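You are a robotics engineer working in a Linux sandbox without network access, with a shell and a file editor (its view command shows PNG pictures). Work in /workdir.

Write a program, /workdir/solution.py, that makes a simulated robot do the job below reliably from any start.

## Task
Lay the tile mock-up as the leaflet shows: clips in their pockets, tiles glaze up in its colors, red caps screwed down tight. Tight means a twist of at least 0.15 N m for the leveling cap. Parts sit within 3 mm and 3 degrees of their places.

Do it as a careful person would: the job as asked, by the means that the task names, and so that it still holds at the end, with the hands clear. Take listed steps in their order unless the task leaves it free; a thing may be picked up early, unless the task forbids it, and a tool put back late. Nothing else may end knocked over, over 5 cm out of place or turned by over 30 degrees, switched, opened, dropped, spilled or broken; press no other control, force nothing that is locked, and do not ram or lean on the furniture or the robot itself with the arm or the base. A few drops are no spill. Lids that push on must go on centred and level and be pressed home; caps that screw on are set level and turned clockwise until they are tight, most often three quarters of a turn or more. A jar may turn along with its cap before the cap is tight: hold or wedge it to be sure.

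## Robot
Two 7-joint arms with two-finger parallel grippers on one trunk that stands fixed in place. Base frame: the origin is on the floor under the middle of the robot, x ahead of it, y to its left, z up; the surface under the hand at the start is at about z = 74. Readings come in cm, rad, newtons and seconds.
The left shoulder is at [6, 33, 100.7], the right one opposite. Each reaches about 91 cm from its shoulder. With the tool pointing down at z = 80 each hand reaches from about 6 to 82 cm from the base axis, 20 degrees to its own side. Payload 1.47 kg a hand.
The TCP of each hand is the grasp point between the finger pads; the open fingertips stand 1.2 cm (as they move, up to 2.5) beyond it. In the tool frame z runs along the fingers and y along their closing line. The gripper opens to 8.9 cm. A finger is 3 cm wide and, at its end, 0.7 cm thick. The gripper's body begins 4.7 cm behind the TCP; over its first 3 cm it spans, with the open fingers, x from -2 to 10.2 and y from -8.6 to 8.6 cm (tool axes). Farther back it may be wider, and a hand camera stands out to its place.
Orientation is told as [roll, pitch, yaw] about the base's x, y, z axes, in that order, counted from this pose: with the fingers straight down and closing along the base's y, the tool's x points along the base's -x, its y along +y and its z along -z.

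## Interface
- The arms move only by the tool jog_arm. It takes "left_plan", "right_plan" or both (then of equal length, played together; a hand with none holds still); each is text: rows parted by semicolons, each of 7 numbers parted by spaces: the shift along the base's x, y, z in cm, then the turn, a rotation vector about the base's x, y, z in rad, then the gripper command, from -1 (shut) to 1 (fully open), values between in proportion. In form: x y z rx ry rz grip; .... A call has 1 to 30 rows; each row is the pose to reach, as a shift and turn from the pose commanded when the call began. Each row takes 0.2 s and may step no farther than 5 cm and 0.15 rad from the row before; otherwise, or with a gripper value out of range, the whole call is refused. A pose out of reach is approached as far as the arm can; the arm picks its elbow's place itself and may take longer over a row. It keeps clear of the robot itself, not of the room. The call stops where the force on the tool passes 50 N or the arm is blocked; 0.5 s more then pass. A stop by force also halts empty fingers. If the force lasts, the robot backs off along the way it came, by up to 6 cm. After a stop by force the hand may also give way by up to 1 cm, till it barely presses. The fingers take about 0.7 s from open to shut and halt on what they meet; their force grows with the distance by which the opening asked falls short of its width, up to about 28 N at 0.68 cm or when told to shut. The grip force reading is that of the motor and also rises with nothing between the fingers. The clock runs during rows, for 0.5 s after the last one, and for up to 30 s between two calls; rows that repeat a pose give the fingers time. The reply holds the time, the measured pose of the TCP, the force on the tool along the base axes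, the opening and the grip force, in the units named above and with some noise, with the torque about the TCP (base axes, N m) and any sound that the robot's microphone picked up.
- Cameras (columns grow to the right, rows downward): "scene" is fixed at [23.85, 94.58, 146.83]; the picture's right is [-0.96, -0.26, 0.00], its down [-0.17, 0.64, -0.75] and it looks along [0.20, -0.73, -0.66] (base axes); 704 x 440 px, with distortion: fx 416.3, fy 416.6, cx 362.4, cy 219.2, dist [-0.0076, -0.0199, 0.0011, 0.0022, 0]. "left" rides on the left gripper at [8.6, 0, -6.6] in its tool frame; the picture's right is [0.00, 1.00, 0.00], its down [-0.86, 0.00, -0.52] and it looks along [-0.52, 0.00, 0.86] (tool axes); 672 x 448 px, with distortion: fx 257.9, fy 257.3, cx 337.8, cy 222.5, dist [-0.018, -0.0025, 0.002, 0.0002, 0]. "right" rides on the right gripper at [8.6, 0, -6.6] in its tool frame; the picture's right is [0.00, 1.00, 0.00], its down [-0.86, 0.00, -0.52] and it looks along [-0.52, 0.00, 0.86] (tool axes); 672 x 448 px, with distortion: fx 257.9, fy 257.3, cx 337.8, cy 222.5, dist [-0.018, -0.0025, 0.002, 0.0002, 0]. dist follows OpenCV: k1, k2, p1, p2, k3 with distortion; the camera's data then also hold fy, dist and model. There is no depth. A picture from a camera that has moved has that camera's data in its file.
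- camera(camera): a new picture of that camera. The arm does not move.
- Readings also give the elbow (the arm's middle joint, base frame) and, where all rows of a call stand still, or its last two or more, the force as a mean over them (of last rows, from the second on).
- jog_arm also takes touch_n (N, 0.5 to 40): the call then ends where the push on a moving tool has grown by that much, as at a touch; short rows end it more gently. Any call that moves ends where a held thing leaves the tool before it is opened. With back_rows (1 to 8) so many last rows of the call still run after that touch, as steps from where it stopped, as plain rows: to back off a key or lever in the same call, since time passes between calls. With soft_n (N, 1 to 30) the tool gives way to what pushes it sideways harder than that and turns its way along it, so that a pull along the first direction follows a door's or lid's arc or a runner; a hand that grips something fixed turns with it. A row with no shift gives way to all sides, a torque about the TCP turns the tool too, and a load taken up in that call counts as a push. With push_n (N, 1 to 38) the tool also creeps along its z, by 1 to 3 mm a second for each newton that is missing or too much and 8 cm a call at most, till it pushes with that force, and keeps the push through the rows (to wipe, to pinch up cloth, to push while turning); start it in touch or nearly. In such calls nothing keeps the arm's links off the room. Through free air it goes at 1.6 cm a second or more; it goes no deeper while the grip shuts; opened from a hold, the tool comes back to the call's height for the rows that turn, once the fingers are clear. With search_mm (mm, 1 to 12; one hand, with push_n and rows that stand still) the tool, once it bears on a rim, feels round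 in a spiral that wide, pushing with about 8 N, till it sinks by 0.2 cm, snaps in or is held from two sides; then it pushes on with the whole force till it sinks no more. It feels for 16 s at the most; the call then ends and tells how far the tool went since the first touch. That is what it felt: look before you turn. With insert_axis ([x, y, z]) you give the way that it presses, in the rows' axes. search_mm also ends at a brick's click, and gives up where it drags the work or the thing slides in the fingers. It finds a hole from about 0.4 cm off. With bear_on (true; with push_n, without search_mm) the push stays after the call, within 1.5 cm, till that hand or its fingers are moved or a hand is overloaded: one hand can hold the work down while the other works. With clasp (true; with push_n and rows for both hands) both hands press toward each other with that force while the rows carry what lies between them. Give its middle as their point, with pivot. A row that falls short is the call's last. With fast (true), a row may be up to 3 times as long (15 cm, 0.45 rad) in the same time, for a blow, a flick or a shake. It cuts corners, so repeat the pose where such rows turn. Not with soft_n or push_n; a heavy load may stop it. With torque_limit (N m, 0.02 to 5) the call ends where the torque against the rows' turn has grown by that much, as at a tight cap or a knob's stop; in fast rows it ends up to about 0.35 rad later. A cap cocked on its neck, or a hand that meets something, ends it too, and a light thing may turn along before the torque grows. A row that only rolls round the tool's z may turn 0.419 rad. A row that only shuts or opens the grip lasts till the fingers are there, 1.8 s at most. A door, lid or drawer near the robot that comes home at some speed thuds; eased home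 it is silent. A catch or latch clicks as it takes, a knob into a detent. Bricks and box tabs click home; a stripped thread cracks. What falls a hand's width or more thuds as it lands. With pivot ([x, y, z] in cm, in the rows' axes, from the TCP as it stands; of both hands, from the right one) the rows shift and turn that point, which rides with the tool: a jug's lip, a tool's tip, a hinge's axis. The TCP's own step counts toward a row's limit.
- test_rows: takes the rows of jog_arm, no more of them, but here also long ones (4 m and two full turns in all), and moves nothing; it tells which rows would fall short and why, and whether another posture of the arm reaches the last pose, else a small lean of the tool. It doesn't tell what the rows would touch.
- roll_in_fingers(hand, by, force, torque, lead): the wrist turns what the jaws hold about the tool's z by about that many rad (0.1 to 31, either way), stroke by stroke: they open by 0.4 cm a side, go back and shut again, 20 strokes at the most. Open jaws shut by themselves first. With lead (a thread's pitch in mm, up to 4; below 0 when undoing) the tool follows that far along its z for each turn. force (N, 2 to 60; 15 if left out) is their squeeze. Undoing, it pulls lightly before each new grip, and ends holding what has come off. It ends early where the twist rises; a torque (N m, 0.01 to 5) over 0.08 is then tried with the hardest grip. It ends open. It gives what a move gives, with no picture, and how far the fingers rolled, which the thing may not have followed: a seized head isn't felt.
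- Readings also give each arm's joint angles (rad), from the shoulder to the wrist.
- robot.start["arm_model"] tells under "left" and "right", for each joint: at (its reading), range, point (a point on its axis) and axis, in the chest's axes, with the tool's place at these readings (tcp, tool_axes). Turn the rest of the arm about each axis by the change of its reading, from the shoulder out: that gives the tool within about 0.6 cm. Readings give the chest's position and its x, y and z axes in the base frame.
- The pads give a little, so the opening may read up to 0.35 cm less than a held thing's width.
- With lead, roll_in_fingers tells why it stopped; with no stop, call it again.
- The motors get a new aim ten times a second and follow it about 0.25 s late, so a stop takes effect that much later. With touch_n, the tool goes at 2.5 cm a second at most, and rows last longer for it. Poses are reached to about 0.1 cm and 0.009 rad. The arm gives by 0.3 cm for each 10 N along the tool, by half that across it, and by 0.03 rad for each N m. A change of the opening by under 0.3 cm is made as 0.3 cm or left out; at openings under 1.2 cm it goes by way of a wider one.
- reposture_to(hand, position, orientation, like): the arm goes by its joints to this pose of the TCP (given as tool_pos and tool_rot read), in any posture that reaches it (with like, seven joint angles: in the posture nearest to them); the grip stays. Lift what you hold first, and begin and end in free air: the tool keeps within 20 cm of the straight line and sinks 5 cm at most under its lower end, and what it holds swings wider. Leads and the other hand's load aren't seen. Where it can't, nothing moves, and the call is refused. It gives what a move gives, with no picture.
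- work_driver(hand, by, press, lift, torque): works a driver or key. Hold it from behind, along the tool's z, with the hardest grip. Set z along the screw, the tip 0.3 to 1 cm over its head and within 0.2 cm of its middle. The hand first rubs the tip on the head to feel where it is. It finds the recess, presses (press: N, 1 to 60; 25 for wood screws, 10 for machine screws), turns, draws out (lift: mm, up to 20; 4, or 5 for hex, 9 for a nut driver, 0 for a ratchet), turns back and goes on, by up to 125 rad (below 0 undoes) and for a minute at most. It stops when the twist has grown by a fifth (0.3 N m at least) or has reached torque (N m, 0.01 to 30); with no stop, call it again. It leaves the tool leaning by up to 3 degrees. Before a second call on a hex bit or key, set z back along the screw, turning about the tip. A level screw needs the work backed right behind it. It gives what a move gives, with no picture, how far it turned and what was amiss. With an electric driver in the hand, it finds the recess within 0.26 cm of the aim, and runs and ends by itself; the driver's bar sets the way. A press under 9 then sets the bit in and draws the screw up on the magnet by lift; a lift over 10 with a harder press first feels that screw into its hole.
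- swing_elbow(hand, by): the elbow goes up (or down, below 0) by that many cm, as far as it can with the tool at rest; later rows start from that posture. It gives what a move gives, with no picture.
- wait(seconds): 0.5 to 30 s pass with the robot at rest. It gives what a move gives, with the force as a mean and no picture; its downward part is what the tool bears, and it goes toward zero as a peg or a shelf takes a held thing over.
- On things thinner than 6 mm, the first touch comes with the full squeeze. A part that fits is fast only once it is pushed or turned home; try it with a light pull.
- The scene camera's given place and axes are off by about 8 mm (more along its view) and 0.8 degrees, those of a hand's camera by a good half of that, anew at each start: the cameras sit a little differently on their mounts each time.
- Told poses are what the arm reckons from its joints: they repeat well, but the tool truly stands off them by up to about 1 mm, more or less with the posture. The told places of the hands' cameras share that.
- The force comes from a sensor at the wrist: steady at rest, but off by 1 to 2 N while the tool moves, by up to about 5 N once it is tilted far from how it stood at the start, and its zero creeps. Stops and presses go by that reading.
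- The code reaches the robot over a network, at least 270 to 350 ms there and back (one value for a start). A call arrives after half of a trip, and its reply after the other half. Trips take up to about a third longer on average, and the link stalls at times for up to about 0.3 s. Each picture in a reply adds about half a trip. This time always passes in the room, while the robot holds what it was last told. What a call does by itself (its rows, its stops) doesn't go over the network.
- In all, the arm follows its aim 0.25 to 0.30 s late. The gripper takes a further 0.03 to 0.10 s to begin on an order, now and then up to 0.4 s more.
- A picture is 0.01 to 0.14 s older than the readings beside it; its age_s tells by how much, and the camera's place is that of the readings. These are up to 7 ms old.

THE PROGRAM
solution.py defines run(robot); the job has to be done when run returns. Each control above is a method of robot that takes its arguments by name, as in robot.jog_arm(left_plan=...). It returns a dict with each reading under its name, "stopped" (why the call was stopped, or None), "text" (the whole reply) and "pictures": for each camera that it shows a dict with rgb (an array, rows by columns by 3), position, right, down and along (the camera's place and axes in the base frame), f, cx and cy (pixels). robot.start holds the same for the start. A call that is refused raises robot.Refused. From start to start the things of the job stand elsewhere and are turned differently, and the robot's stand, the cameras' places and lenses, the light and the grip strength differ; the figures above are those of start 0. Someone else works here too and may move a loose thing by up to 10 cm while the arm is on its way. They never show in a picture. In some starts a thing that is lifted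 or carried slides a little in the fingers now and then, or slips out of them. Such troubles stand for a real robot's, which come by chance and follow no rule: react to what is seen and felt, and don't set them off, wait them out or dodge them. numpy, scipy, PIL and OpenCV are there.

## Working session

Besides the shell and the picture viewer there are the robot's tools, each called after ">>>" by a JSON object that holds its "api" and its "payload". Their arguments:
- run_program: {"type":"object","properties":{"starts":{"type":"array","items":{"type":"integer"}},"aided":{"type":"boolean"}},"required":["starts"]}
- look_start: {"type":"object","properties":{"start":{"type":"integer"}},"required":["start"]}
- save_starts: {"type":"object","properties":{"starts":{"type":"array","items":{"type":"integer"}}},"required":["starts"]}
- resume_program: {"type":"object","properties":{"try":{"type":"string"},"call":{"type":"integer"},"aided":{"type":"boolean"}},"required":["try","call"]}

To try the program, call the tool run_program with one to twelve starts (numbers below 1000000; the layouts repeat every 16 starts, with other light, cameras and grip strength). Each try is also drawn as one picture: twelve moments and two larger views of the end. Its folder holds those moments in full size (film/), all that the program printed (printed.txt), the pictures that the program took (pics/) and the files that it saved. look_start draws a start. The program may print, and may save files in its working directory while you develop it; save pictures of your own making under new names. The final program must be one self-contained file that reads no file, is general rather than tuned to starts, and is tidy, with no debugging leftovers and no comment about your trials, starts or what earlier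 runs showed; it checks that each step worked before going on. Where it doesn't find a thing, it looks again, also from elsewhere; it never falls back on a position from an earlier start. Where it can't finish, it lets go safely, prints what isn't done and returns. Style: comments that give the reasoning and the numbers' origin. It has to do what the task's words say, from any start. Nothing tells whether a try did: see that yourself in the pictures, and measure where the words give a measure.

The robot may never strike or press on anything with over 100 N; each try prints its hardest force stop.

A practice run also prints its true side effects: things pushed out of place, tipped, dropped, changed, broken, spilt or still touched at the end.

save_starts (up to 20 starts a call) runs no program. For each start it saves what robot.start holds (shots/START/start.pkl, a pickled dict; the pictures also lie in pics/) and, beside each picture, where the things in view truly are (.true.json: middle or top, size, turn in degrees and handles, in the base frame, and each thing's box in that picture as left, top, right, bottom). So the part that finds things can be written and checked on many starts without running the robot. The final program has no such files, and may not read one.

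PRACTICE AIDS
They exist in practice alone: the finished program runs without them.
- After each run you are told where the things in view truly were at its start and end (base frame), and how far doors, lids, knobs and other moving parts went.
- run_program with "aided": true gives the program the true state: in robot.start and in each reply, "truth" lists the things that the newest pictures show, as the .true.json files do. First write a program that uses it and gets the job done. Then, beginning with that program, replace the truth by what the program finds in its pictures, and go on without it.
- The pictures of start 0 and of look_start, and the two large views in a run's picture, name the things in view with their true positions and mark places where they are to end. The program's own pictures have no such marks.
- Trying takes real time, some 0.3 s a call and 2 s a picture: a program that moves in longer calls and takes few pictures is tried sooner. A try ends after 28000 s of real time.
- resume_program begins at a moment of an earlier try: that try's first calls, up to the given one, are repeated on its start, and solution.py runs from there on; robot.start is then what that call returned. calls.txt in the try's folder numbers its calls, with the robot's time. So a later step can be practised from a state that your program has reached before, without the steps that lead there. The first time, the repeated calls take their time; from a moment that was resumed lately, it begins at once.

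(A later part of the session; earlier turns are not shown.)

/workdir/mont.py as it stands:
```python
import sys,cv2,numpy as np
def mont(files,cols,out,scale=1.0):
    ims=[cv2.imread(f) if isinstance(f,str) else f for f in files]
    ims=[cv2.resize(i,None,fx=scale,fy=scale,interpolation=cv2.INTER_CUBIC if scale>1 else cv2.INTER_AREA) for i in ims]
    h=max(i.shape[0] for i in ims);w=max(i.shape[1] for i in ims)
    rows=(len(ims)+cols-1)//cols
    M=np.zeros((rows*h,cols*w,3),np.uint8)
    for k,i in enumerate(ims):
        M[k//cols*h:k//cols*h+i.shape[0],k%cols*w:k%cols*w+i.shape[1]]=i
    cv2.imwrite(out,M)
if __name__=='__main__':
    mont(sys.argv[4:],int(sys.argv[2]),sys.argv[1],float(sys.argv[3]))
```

View /workdir/v/a.png

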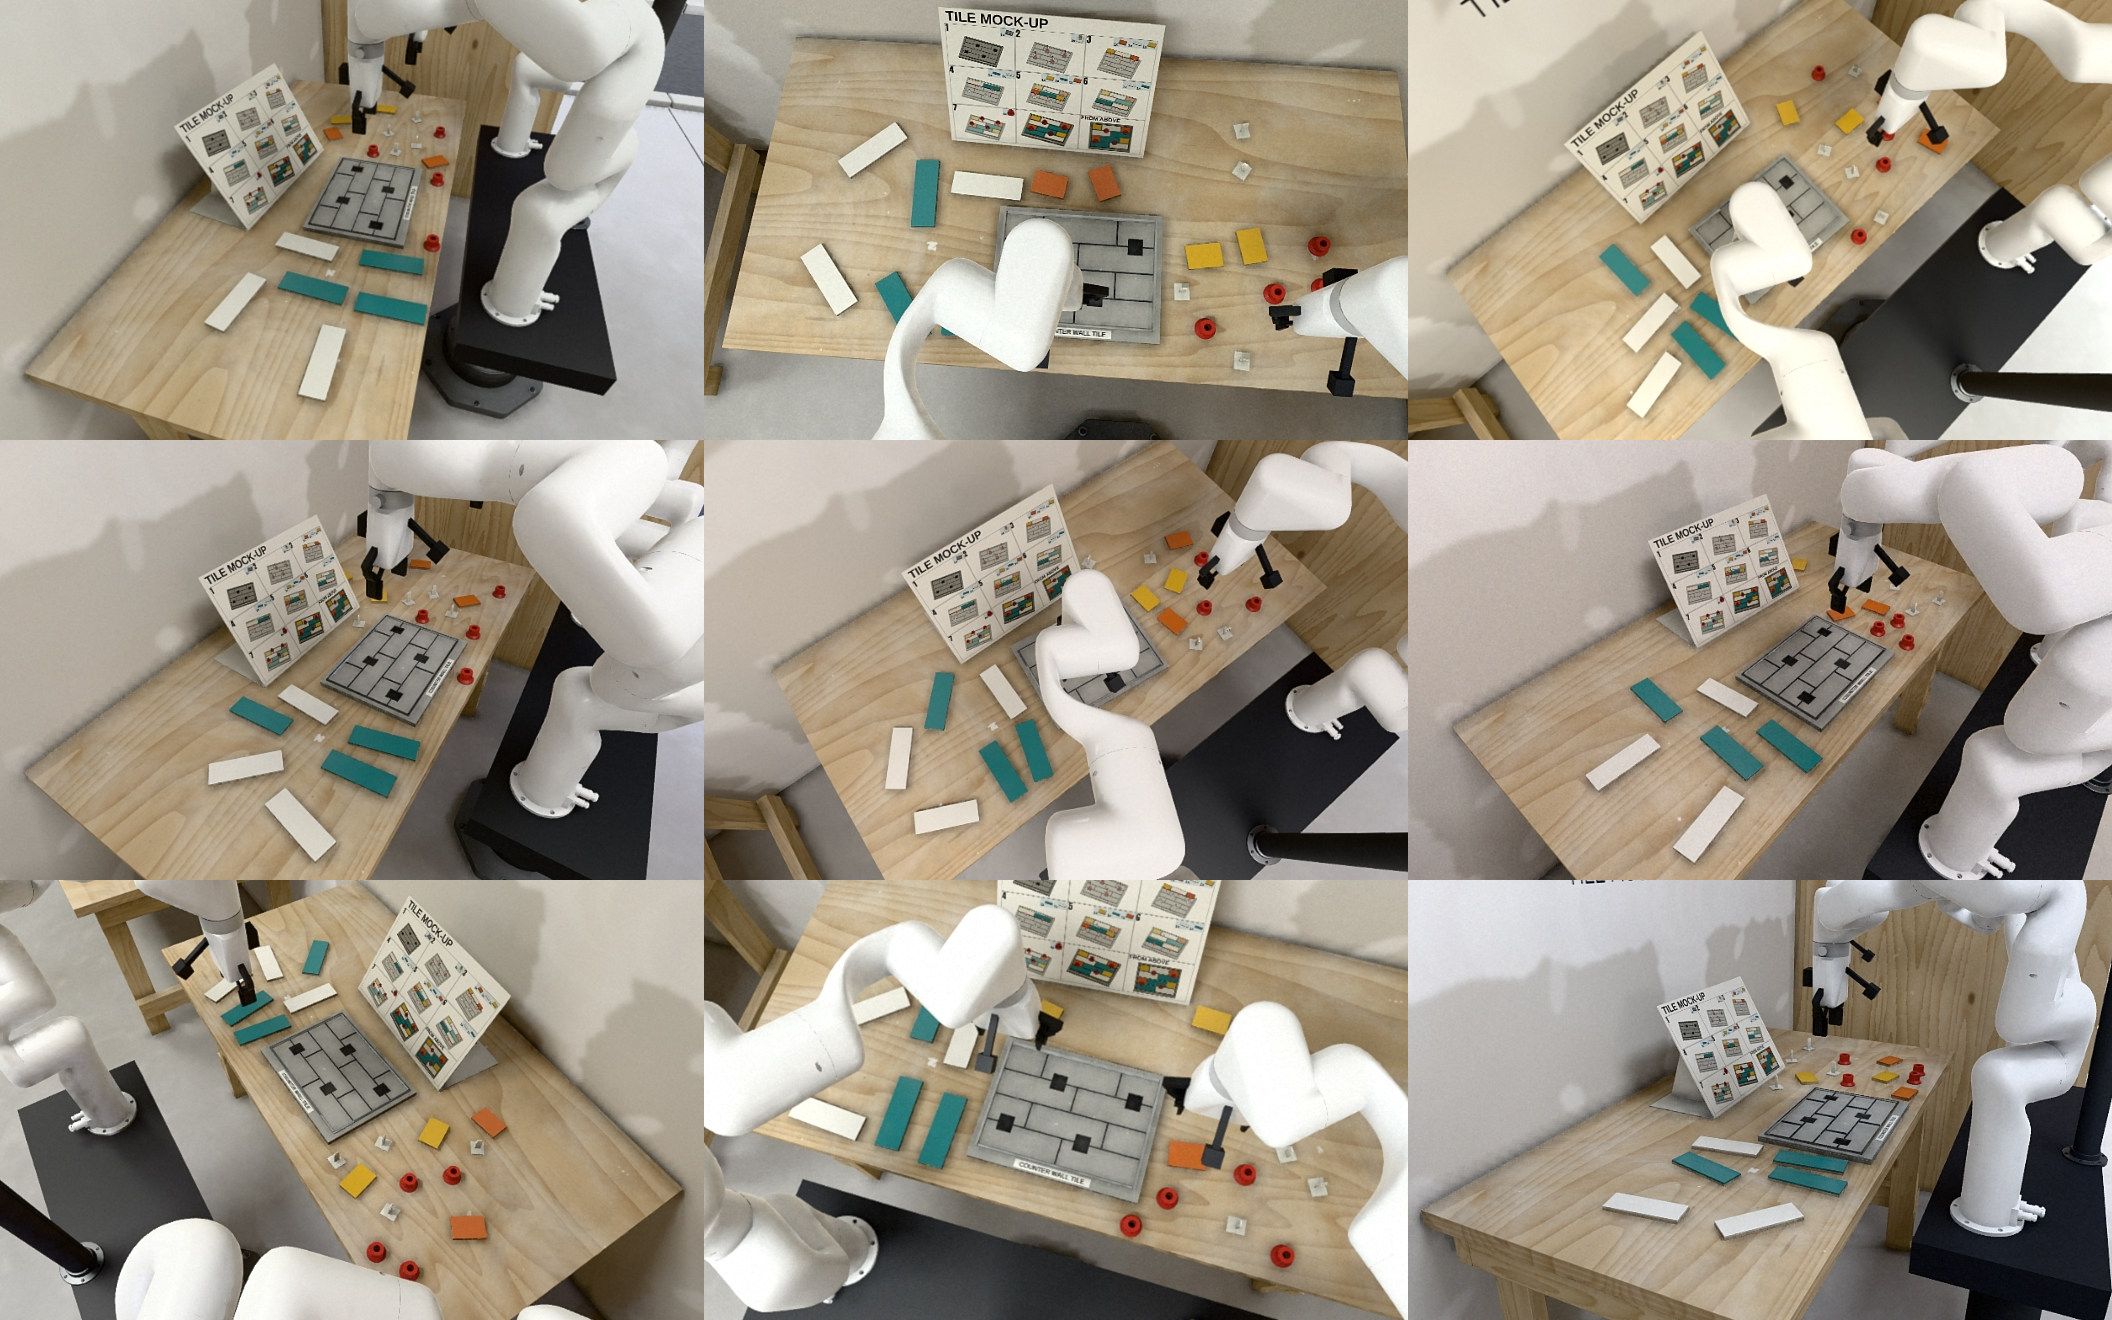

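View /workdir/v/b.png

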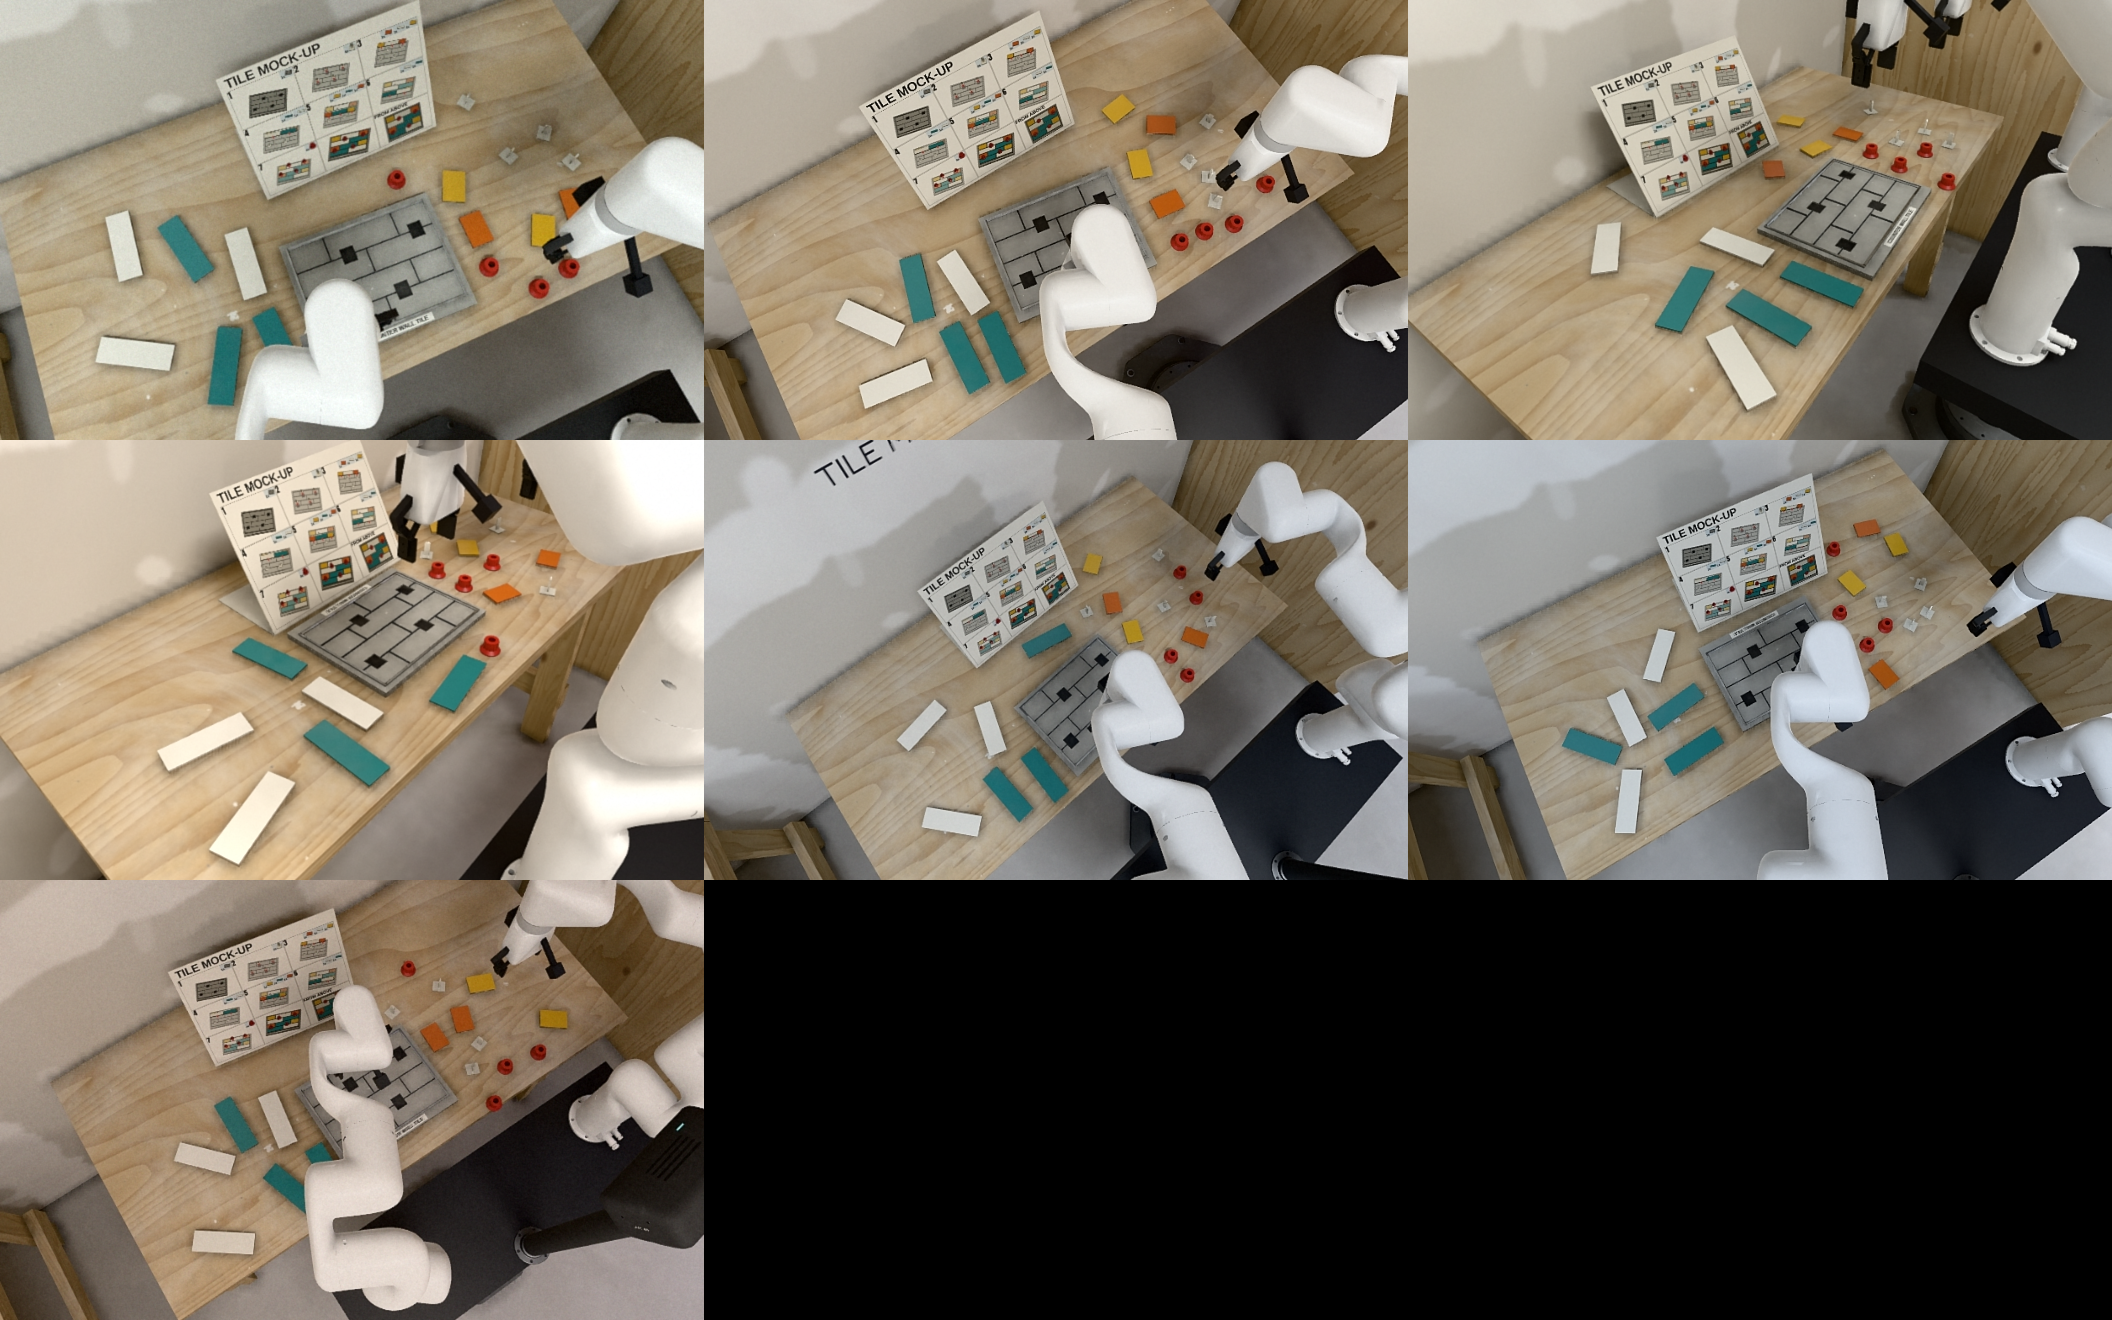

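```bash
cd /workdir; cat > base.py <<'E'
import numpy as np, cv2, time, pickle, math
from scipy.spatial.transform import Rotation as Rot
R0=np.diag([-1.,1,-1])
def ori(r=0,p=0,y=0): return Rot.from_euler('xyz',[r,p,y]).as_matrix()@R0
class Arm:
    def __init__(s,robot,name):
        s.robot=robot;s.name=name;st=robot.start
        s.p=np.array(st[name+'_tool_pos'],float);s.R=ori(*st[name+'_tool_rot']);s.g=1.0;s.last=st
    def go(s,p=None,R=None,g=None,step=4.0,hold=0,**kw):
        p=s.p if p is None else np.array(p,float);R=s.R if R is None else R;g=s.g if g is None else g
        d=p-s.p;w=Rot.from_matrix(R@s.R.T).as_rotvec()
        n=int(max(1,math.ceil(np.linalg.norm(d)/step),math.ceil(np.linalg.norm(w)/0.14)))
        rows=[list(d*k/n)+list(w*k/n)+[g] for k in range(1,n+1)]
        rows+=[rows[-1]]*hold
        t=time.time()
        r=s.robot.jog_arm(**{s.name+'_plan':';'.join(' '.join('%.4f'%v for v in q) for q in rows)},**kw)
        s.p=p;s.R=R;s.g=g;s.last=r
        if r['stopped']:
            s.p=np.array(r[s.name+'_tool_pos'],float)
        print(s.name,'go',np.round(p,2),'->',r[s.name+'_tool_pos'],r[s.name+'_tool_rot'],'F',r[s.name+'_force'],'w',r[s.name+'_width'],'stop',r['stopped'],'t',r['clock'],'real %.1f'%(time.time()-t),list(r['pictures'].keys()))
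        return r
E
cat base.py > solution.py; cat >> solution.py <<'E'
def run(robot):
    L=Arm(robot,'left');R=Arm(robot,'right')
    print([m for m in dir(robot) if not m.startswith('_')])
    r=R.go([40,-35,104]); print(r['text']); print(r.keys())
    def snap(a,n):
        t=time.time();r=robot.camera(camera=a.name);p=r['pictures'][a.name]
        print('snap',n,time.time()-t,r['clock'])
        pickle.dump(p,open(n+'.pkl','wb'));cv2.imwrite(n+'.png',p['rgb'][::-1,::-1,::-1])
    L.go([55,8,102],ori(0,-0.6,0));snap(L,'leaf0')
    for i,(y,z,x) in enumerate([(16,99,62),(0,99,62),(16,89,60),(0,89,60)]):
        L.go([x,y,z],ori(0,-0.6,0));snap(L,'leaf%d'%(i+1))
    L.go([45,7,95],ori(0,0.3,0));snap(L,'board0')
    L.go([45,7,85],ori(0,0,0));snap(L,'board1')
    L.go([50,14,81],ori(0,0,0));snap(L,'board2')
    L.go([54,29.5,80],ori(0,0,0));snap(L,'tile')
    L.go([45,30,100])
    R.go([42,-19,90],ori(0,0,0));R.go([42,-19,80.5],ori(0,0,0));snap(R,'clip0')
    R.go([42,-19,80.5],ori(0,0,1.0));snap(R,'clip1')
    R.go([42,-19,88],ori(0,0,0))
    R.go([50,-16,88],ori(0,0,0));R.go([50,-16,80],ori(0,0,0));snap(R,'cap0')
    r=robot.test_rows(right_plan='0 0 10 0 0 0 1; 35 0 0 0 0 0 1;55 0 0 0 0 0 1');print(r)
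E
```

```text
(no output)
```

>>> {"api": "run_program", "payload": {"starts": [0], "aided": true}}

```text
start 0: the program crashed; ended at 4 s after 3 calls; force stops 0; side effects: none; picture: runs/003_start0/film.png
truly, at the start (base frame, cm): mock-up board middle [44.7, 6.7, 74.9], turned -89.0 degrees; half tile middle [51.2, -47.1, 74.5], turned 1.0 degrees; wall tile middle [62.9, 49.0, 74.5], turned -100.0 degrees; half tile middle [28.9, -16.6, 74.5], turned -144.0 degrees; wall tile middle [54.2, 29.5, 74.5], turned -5.0 degrees; wall tile middle [48.3, 41.2, 74.5], turned -3.0 degrees; half tile middle [65.0, -24.1, 74.5], turned -54.0 degrees; wall tile middle [33.1, 28.9, 74.5], turned 3.0 degrees; half tile middle [65.2, -34.2, 74.5], turned -161.0 degrees; wall tile middle [30.6, 42.0, 74.5], turned -178.0 degrees; wall tile middle [40.3, 57.2, 74.5], turned 92.0 degrees; leveling clip middle [42.0, -19.0, 75.9], turned 171.0 degrees; leveling clip middle [36.2, -24.8, 75.9], turned 99.0 degrees; leveling clip middle [39.1, -42.5, 75.9], turned -143.0 degrees; leveling clip middle [46.9, -30.1, 75.9], turned -48.0 degrees; leveling cap middle [27.0, -6.6, 75.3], turned 161.0 degrees
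truly, at the end (base frame, cm): mock-up board middle [44.7, 6.7, 74.9], turned -89.0 degrees; half tile middle [51.2, -47.1, 74.5], turned 1.0 degrees; wall tile middle [62.9, 49.0, 74.5], turned -100.0 degrees; half tile middle [28.9, -16.6, 74.5], turned -144.0 degrees; wall tile middle [54.2, 29.5, 74.5], turned -5.0 degrees; wall tile middle [48.3, 41.2, 74.5], turned -3.0 degrees; half tile middle [65.0, -24.1, 74.5], turned -54.0 degrees; wall tile middle [33.1, 28.9, 74.5], turned 3.0 degrees; half tile middle [65.2, -34.2, 74.5], turned -161.0 degrees; wall tile middle [30.6, 42.0, 74.5], turned -178.0 degrees; wall tile middle [40.3, 57.2, 74.5], turned 92.0 degrees; leveling clip middle [42.0, -19.0, 75.9], turned 171.0 degrees; leveling clip middle [36.2, -24.8, 75.9], turned 99.0 degrees; leveling clip middle [39.1, -42.5, 75.9], turned -143.0 degrees; leveling clip middle [46.9, -30.1, 75.9], turned -48.0 degrees; leveling cap middle [27.0, -6.6, 75.3], turned 161.0 degrees
['Refused', 'start']
right go [ 40. -35. 104.] -> [39.94, -34.96, 104.0] [0.002, -0.002, 0.0] F [-0.3, 0.3, 0.3] w 8.89 stop None t 1.4 real 0.9 []
clock: 1.4
left_tool_pos: [44.75, 11.82, 101.48]
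left_tool_rot: [0.0, 0.0, 0.0]
left_force: [-0.1, 0.2, 0.1]
left_moment: [-0.02, -0.02, 0.0]
left_width: 8.89
left_gripper_force: 0.0
left_joint angles: [0.714, -0.122, -0.202, 2.035, -0.026, 1.227, -2.62]
left_elbow: [7.81, 32.79, 130.42]
right_tool_pos: [39.94, -34.96, 104.0]
right_tool_rot: [0.002, -0.002, 0.0]
right_force: [-0.3, 0.3, 0.3]
right_moment: [-0.03, -0.03, -0.01]
right_width: 8.89
right_gripper_force: 0.1
right_joint angles: [1.168, -0.862, -0.84, 2.238, -0.6, 1.564, -2.599]
right_elbow: [1.8, -52.9, 122.41]
right joints allow a turn about the tool's z of: [6.283, -1.222]
chest position: [-0.0, 0.04, 100.7]
chest axes: [[1.0, -0.0001, 0.0], [0.0001, 1.0, -0.0001], [0.0, 0.0001, 1.0]]
dict_keys(['stopped', 'text', 'clock', 'left_tool_pos', 'left_tool_rot', 'left_force', 'left_moment', 'left_width', 'left_gripper_force', 'left_joint angles', 'left_elbow', 'right_tool_pos', 'right_tool_rot', 'right_force', 'right_moment', 'right_width', 'right_gripper_force', 'right_joint angles', 'right_elbow', "right joints allow a turn about the tool's z of", 'chest position', 'chest axes', 'truth', 'pictures'])
left go [ 55.   8. 102.] -> [54.99, 8.04, 102.08] [0.0, -0.593, 0.004] F [-0.6, -0.4, 0.3] w 8.89 stop None t 3.4 real 1.2 []
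Traceback (most recent call last):
  File "solution.py", line 30, in run
    L.go([55,8,102],ori(0,-0.6,0));snap(L,'leaf0')
                                   ~~~~^^^^^^^^^^^
  File "solution.py", line 28, in snap
    print('snap',n,time.time()-t,r['clock'])
                                 ~^^^^^^^^^
KeyError: 'clock'
```

```bash
cd /workdir; sed -i "s/time.time()-t,r\['clock'\])$/time.time()-t,list(r.keys()))/" solution.py; grep -n snap\' solution.py
```

```text
28:        print('snap',n,time.time()-t,list(r.keys()))
```

>>> {"api": "run_program", "payload": {"starts": [0], "aided": true}}

```text
start 0: the program ran to its end; ended at 40 s after 30 calls; force stops 0; side effects: none; picture: runs/004_start0/film.png
truly, at the start (base frame, cm): mock-up board middle [44.7, 6.7, 74.9], turned -89.0 degrees; half tile middle [51.2, -47.1, 74.5], turned 1.0 degrees; wall tile middle [62.9, 49.0, 74.5], turned -100.0 degrees; half tile middle [28.9, -16.6, 74.5], turned -144.0 degrees; wall tile middle [54.2, 29.5, 74.5], turned -5.0 degrees; wall tile middle [48.3, 41.2, 74.5], turned -3.0 degrees; half tile middle [65.0, -24.1, 74.5], turned -54.0 degrees; wall tile middle [33.1, 28.9, 74.5], turned 3.0 degrees; half tile middle [65.2, -34.2, 74.5], turned -161.0 degrees; wall tile middle [30.6, 42.0, 74.5], turned -178.0 degrees; wall tile middle [40.3, 57.2, 74.5], turned 92.0 degrees; leveling clip middle [42.0, -19.0, 75.9], turned 171.0 degrees; leveling clip middle [36.2, -24.8, 75.9], turned 99.0 degrees; leveling clip middle [39.1, -42.5, 75.9], turned -143.0 degrees; leveling clip middle [46.9, -30.1, 75.9], turned -48.0 degrees; leveling cap middle [27.0, -6.6, 75.3], turned 161.0 degrees
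truly, at the end (base frame, cm): mock-up board middle [44.7, 6.7, 74.9], turned -89.0 degrees; half tile middle [51.2, -47.1, 74.5], turned 1.0 degrees; wall tile middle [62.9, 49.0, 74.5], turned -100.0 degrees; half tile middle [28.9, -16.6, 74.5], turned -144.0 degrees; wall tile middle [54.2, 29.5, 74.5], turned -5.0 degrees; wall tile middle [48.3, 41.2, 74.5], turned -3.0 degrees; half tile middle [65.0, -24.1, 74.5], turned -54.0 degrees; wall tile middle [33.1, 28.9, 74.5], turned 3.0 degrees; half tile middle [65.2, -34.2, 74.5], turned -161.0 degrees; wall tile middle [30.6, 42.0, 74.5], turned -178.0 degrees; wall tile middle [40.3, 57.2, 74.5], turned 92.0 degrees; leveling clip middle [42.0, -19.0, 75.9], turned 171.0 degrees; leveling clip middle [36.2, -24.8, 75.9], turned 99.0 degrees; leveling clip middle [39.1, -42.5, 75.9], turned -143.0 degrees; leveling clip middle [46.9, -30.1, 75.9], turned -48.0 degrees; leveling cap middle [27.0, -6.6, 75.3], turned 161.0 degrees
ht hand would fall short: row 2, 3 (row 2: joint 1 at its end (1 is at the shoulder); short by 10.0 cm and 0.0 rad; no clear posture reaches the last pose from here)', 'right hand would fall short': 'row 2, 3 (row 2: joint 1 at its end (1 is at the shoulder); short by 10.0 cm and 0.0 rad; no clear posture reaches the last pose from here)', 'truth': [{'name': 'mock-up board', 'centre': [44.7, 6.7, 74.9], 'size': [34.0, 26.2, 1.8], 'yaw': -89.0, 'tilt': 0, 'foot_top_z': [74.0, 75.8]}, {'name': 'half tile', 'centre': [51.2, -47.1, 74.5], 'size': [7.2, 5.0, 1.0], 'yaw': 1.0, 'tilt': 0, 'foot_top_z': [74.0, 75.0]}, {'name': 'wall tile', 'centre': [62.9, 49.0, 74.5], 'size': [15.0, 5.0, 1.0], 'yaw': -100.0, 'tilt': 0, 'foot_top_z': [74.0, 75.0]}, {'name': 'half tile', 'centre': [28.9, -16.6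, 74.5], 'size': [7.2, 5.0, 1.0], 'yaw': -144.0, 'tilt': 0, 'foot_top_z': [74.0, 75.0]}, {'name': 'wall tile', 'centre': [54.2, 29.5, 74.5], 'size': [15.0, 5.0, 1.0], 'yaw': -5.0, 'tilt': 0, 'foot_top_z': [74.0, 75.0]}, {'name': 'wall tile', 'centre': [48.3, 41.2, 74.5], 'size': [15.0, 5.0, 1.0], 'yaw': -3.0, 'tilt': 0, 'foot_top_z': [74.0, 75.0]}, {'name': 'half tile', 'centre': [65.0, -24.1, 74.5], 'size': [7.2, 5.0, 1.0], 'yaw': -54.0, 'tilt': 0, 'foot_top_z': [74.0, 75.0]}, {'name': 'wall tile', 'centre': [33.1, 28.9, 74.5], 'size': [15.0, 5.0, 1.0], 'yaw': 3.0, 'tilt': 0, 'foot_top_z': [74.0, 75.0]}, {'name': 'half tile', 'centre': [65.2, -34.2, 74.5], 'size': [7.2, 5.0, 1.0], 'yaw': -161.0, 'tilt': 0, 'foot_top_z': [74.0, 75.0]}, {'name': 'wall tile', 'centre': [30.6, 42.0, 74.5], 'size': [15.0, 5.0, 1.0], 'yaw': -178.0, 'tilt': 0, 'foot_top_z': [74.0, 75.0]}, {'name': 'wall tile', 'centre': [40.3, 57.2, 74.5], 'size': [15.0, 5.0, 1.0], 'yaw': 92.0, 'tilt': 0, 'foot_top_z': [74.0, 75.0]}, {'name': 'leveling clip', 'centre': [42.0, -19.0, 75.9], 'size': [3.0, 3.4, 3.9], 'yaw': 171.0, 'tilt': 0, 'foot_top_z': [74.0, 77.9]}, {'name': 'leveling clip', 'centre': [36.2, -24.8, 75.9], 'size': [3.0, 3.4, 3.9], 'yaw': 99.0, 'tilt': 0, 'foot_top_z': [74.0, 77.9]}, {'name': 'leveling clip', 'centre': [39.1, -42.5, 75.9], 'size': [3.0, 3.4, 3.9], 'yaw': -143.0, 'tilt': 0, 'foot_top_z': [74.0, 77.9]}, {'name': 'leveling clip', 'centre': [46.9, -30.1, 75.9], 'size': [3.0, 3.4, 3.9], 'yaw': -48.0, 'tilt': 0, 'foot_top_z': [74.0, 77.9]}, {'name': 'leveling cap', 'centre': [27.0, -6.6, 75.3], 'size': [4.2, 4.0, 2.7], 'yaw': 161.0, 'tilt': 0, 'foot_top_z': [74.0, 76.7]}], 'pictures': {}}
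```

```bash
cd /workdir/runs/004_start0; ls . pics film; cut -c1-220 printed.txt | grep -v '^left_\|^right_' | head -50; cat calls.txt | head -10 | cut -c1-200; cd /workdir; python3 mont.py v/a.png 2 1.5 runs/004_start0/leaf{1,2,3,4}.png;  python3 mont.py v/b.png 2 1.5 runs/004_start0/{board0,board1,board2,tile,clip0,cap0}.png
```

```text
.:
board0.pkl
board0.png
board1.pkl
board1.png
board2.pkl
board2.png
calls.txt
cap0.pkl
cap0.png
clip0.pkl
clip0.png
clip1.pkl
clip1.png
film
film.png
leaf0.pkl
leaf0.png
leaf1.pkl
leaf1.png
leaf2.pkl
leaf2.png
leaf3.pkl
leaf3.png
leaf4.pkl
leaf4.png
pics
printed.txt
solution.py
tile.pkl
tile.png

film:
00_0s.png
01_5s.png
02_5s.png
03_10s.png
04_16s.png
05_23s.png
06_23s.png
07_28s.png
08_33s.png
09_39s.png
10_39s.png
11_40s.png

pics:
000_left.json
000_left.png
000_right.json
000_right.png
000_scene.json
000_scene.png
003_left.json
003_left.png
006_left.json
006_left.png
008_left.json
008_left.png
011_left.json
011_left.png
013_left.json
013_left.png
016_left.json
016_left.png
018_left.json
018_left.png
020_left.json
020_left.png
023_left.json
023_left.png
028_right.json
028_right.png
030_right.json
030_right.png
036_right.json
036_right.png
['Refused', 'start']
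right go [ 40. -35. 104.] -> [40.02, -35.01, 104.0] [0.002, -0.002, 0.0] F [-0.1, 0.0, 0.3] w 8.89 stop None t 1.4 real 1.0 []
clock: 1.4
right joints allow a turn about the tool's z of: [6.283, -1.222]
chest position: [-0.0, 0.04, 100.7]
chest axes: [[1.0, -0.0001, 0.0], [0.0001, 1.0, -0.0001], [0.0, 0.0001, 1.0]]
dict_keys(['stopped', 'text', 'clock', 'left_tool_pos', 'left_tool_rot', 'left_force', 'left_moment', 'left_width', 'left_gripper_force', 'left_joint angles', 'left_elbow', 'right_tool_pos', 'right_tool_rot', 'right_forc
left go [ 55.   8. 102.] -> [54.99, 8.01, 102.05] [0.0, -0.593, 0.004] F [-0.5, -0.3, 0.2] w 8.89 stop None t 3.4 real 1.3 []
snap leaf0 1.5395090579986572 ['stopped', 'text', 'taken', 'truth', 'pictures']
left go [62. 16. 99.] -> [61.99, 15.96, 99.08] [-0.002, -0.597, -0.002] F [-0.4, -0.6, 0.5] w 8.89 stop None t 5.5 real 1.1 []
snap leaf1 1.6415979862213135 ['stopped', 'text', 'taken', 'truth', 'pictures']
left go [62.  0. 99.] -> [62.02, 0.05, 99.01] [0.001, -0.599, 0.002] F [-0.3, -0.4, 0.1] w 8.89 stop None t 7.8 real 1.3 []
snap leaf2 1.3339393138885498 ['stopped', 'text', 'taken', 'truth', 'pictures']
left go [60. 16. 89.] -> [59.96, 15.93, 89.1] [-0.001, -0.601, 0.0] F [-0.4, -0.6, 0.5] w 8.89 stop None t 10.5 real 1.4 []
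snap leaf3 1.524106502532959 ['stopped', 'text', 'taken', 'truth', 'pictures']
left go [60.  0. 89.] -> [60.04, 0.02, 89.02] [0.002, -0.599, 0.002] F [-0.1, -0.1, 0.0] w 8.89 stop None t 12.9 real 1.3 []
snap leaf4 1.1804625988006592 ['stopped', 'text', 'taken', 'truth', 'pictures']
left go [45.  7. 95.] -> [44.94, 7.0, 95.06] [0.0, 0.293, -0.003] F [-0.1, 0.0, 0.1] w 8.89 stop None t 16.0 real 1.7 []
snap board0 1.5988032817840576 ['stopped', 'text', 'taken', 'truth', 'pictures']
left go [45.  7. 85.] -> [45.04, 6.99, 85.03] [0.002, 0.004, 0.0] F [0.1, -0.2, 0.3] w 8.89 stop None t 18.1 real 1.1 []
snap board1 1.1567740440368652 ['stopped', 'text', 'taken', 'truth', 'pictures']
left go [50. 14. 81.] -> [49.99, 13.97, 81.01] [0.0, 0.004, -0.002] F [0.2, -0.5, 0.0] w 8.89 stop None t 20.3 real 1.1 []
snap board2 1.1768858432769775 ['stopped', 'text', 'taken', 'truth', 'pictures']
left go [54.  29.5 80. ] -> [54.02, 29.55, 80.04] [0.002, 0.002, 0.0] F [-0.1, -0.2, 0.4] w 8.89 stop None t 23.0 real 1.4 []
snap tile 1.5997464656829834 ['stopped', 'text', 'taken', 'truth', 'pictures']
left go [ 45.  30. 100.] -> [44.93, 29.99, 100.04] [0.0, -0.002, 0.0] F [0.3, 0.2, -0.3] w 8.89 stop None t 26.1 real 1.6 []
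right go [ 42. -19.  90.] -> [41.95, -19.06, 89.98] [-0.006, 0.002, 0.0] F [0.1, 0.0, 0.0] w 8.89 stop None t 28.3 real 1.3 []
right go [ 42.  -19.   80.5] -> [41.93, -18.95, 80.48] [-0.002, 0.002, 0.0] F [-0.3, 0.3, 0.3] w 8.89 stop None t 29.8 real 1.8 []
snap clip0 1.1118478775024414 ['stopped', 'text', 'taken', 'truth', 'pictures']
right go [ 42.  -19.   80.5] -> [42.03, -18.96, 80.55] [0.0, 0.002, 1.0] F [-0.1, 0.3, -0.2] w 8.89 stop None t 33.0 real 2.0 []
snap clip1 1.320023775100708 ['stopped', 'text', 'taken', 'truth', 'pictures']
right go [ 42. -19.  88.] -> [41.94, -19.05, 88.01] [0.0, -0.004, -0.004] F [-0.1, 0.1, 0.0] w 8.89 stop None t 36.2 real 2.2 []
right go [ 50. -16.  88.] -> [50.0, -15.92, 88.02] [-0.002, 0.005, 0.0] F [-0.1, 0.3, 0.0] w 8.89 stop None t 37.8 real 1.1 []
right go [ 50. -16.  80.] -> [49.93, -15.88, 80.05] [0.0, 0.004, 0.0] F [-0.1, 0.4, 0.0] w 8.89 stop None t 39.1 real 0.9 []
snap cap0 1.605905294418335 ['stopped', 'text', 'taken', 'truth', 'pictures']
{'stopped': None, 'text': 'right hand would fall short: row 2, 3 (row 2: joint 1 at its end (1 is at the shoulder); short by 10.0 cm and 0.0 rad; no clear posture reaches the last pose from here)', 'right hand would fall
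1 1.4 s jog_arm
2 3.4 s jog_arm
3 3.8 s camera
4 5.5 s jog_arm
5 5.8 s camera
6 7.8 s jog_arm
7 8.3 s camera
8 10.5 s jog_arm
9 10.9 s camera
10 12.9 s jog_arm
```

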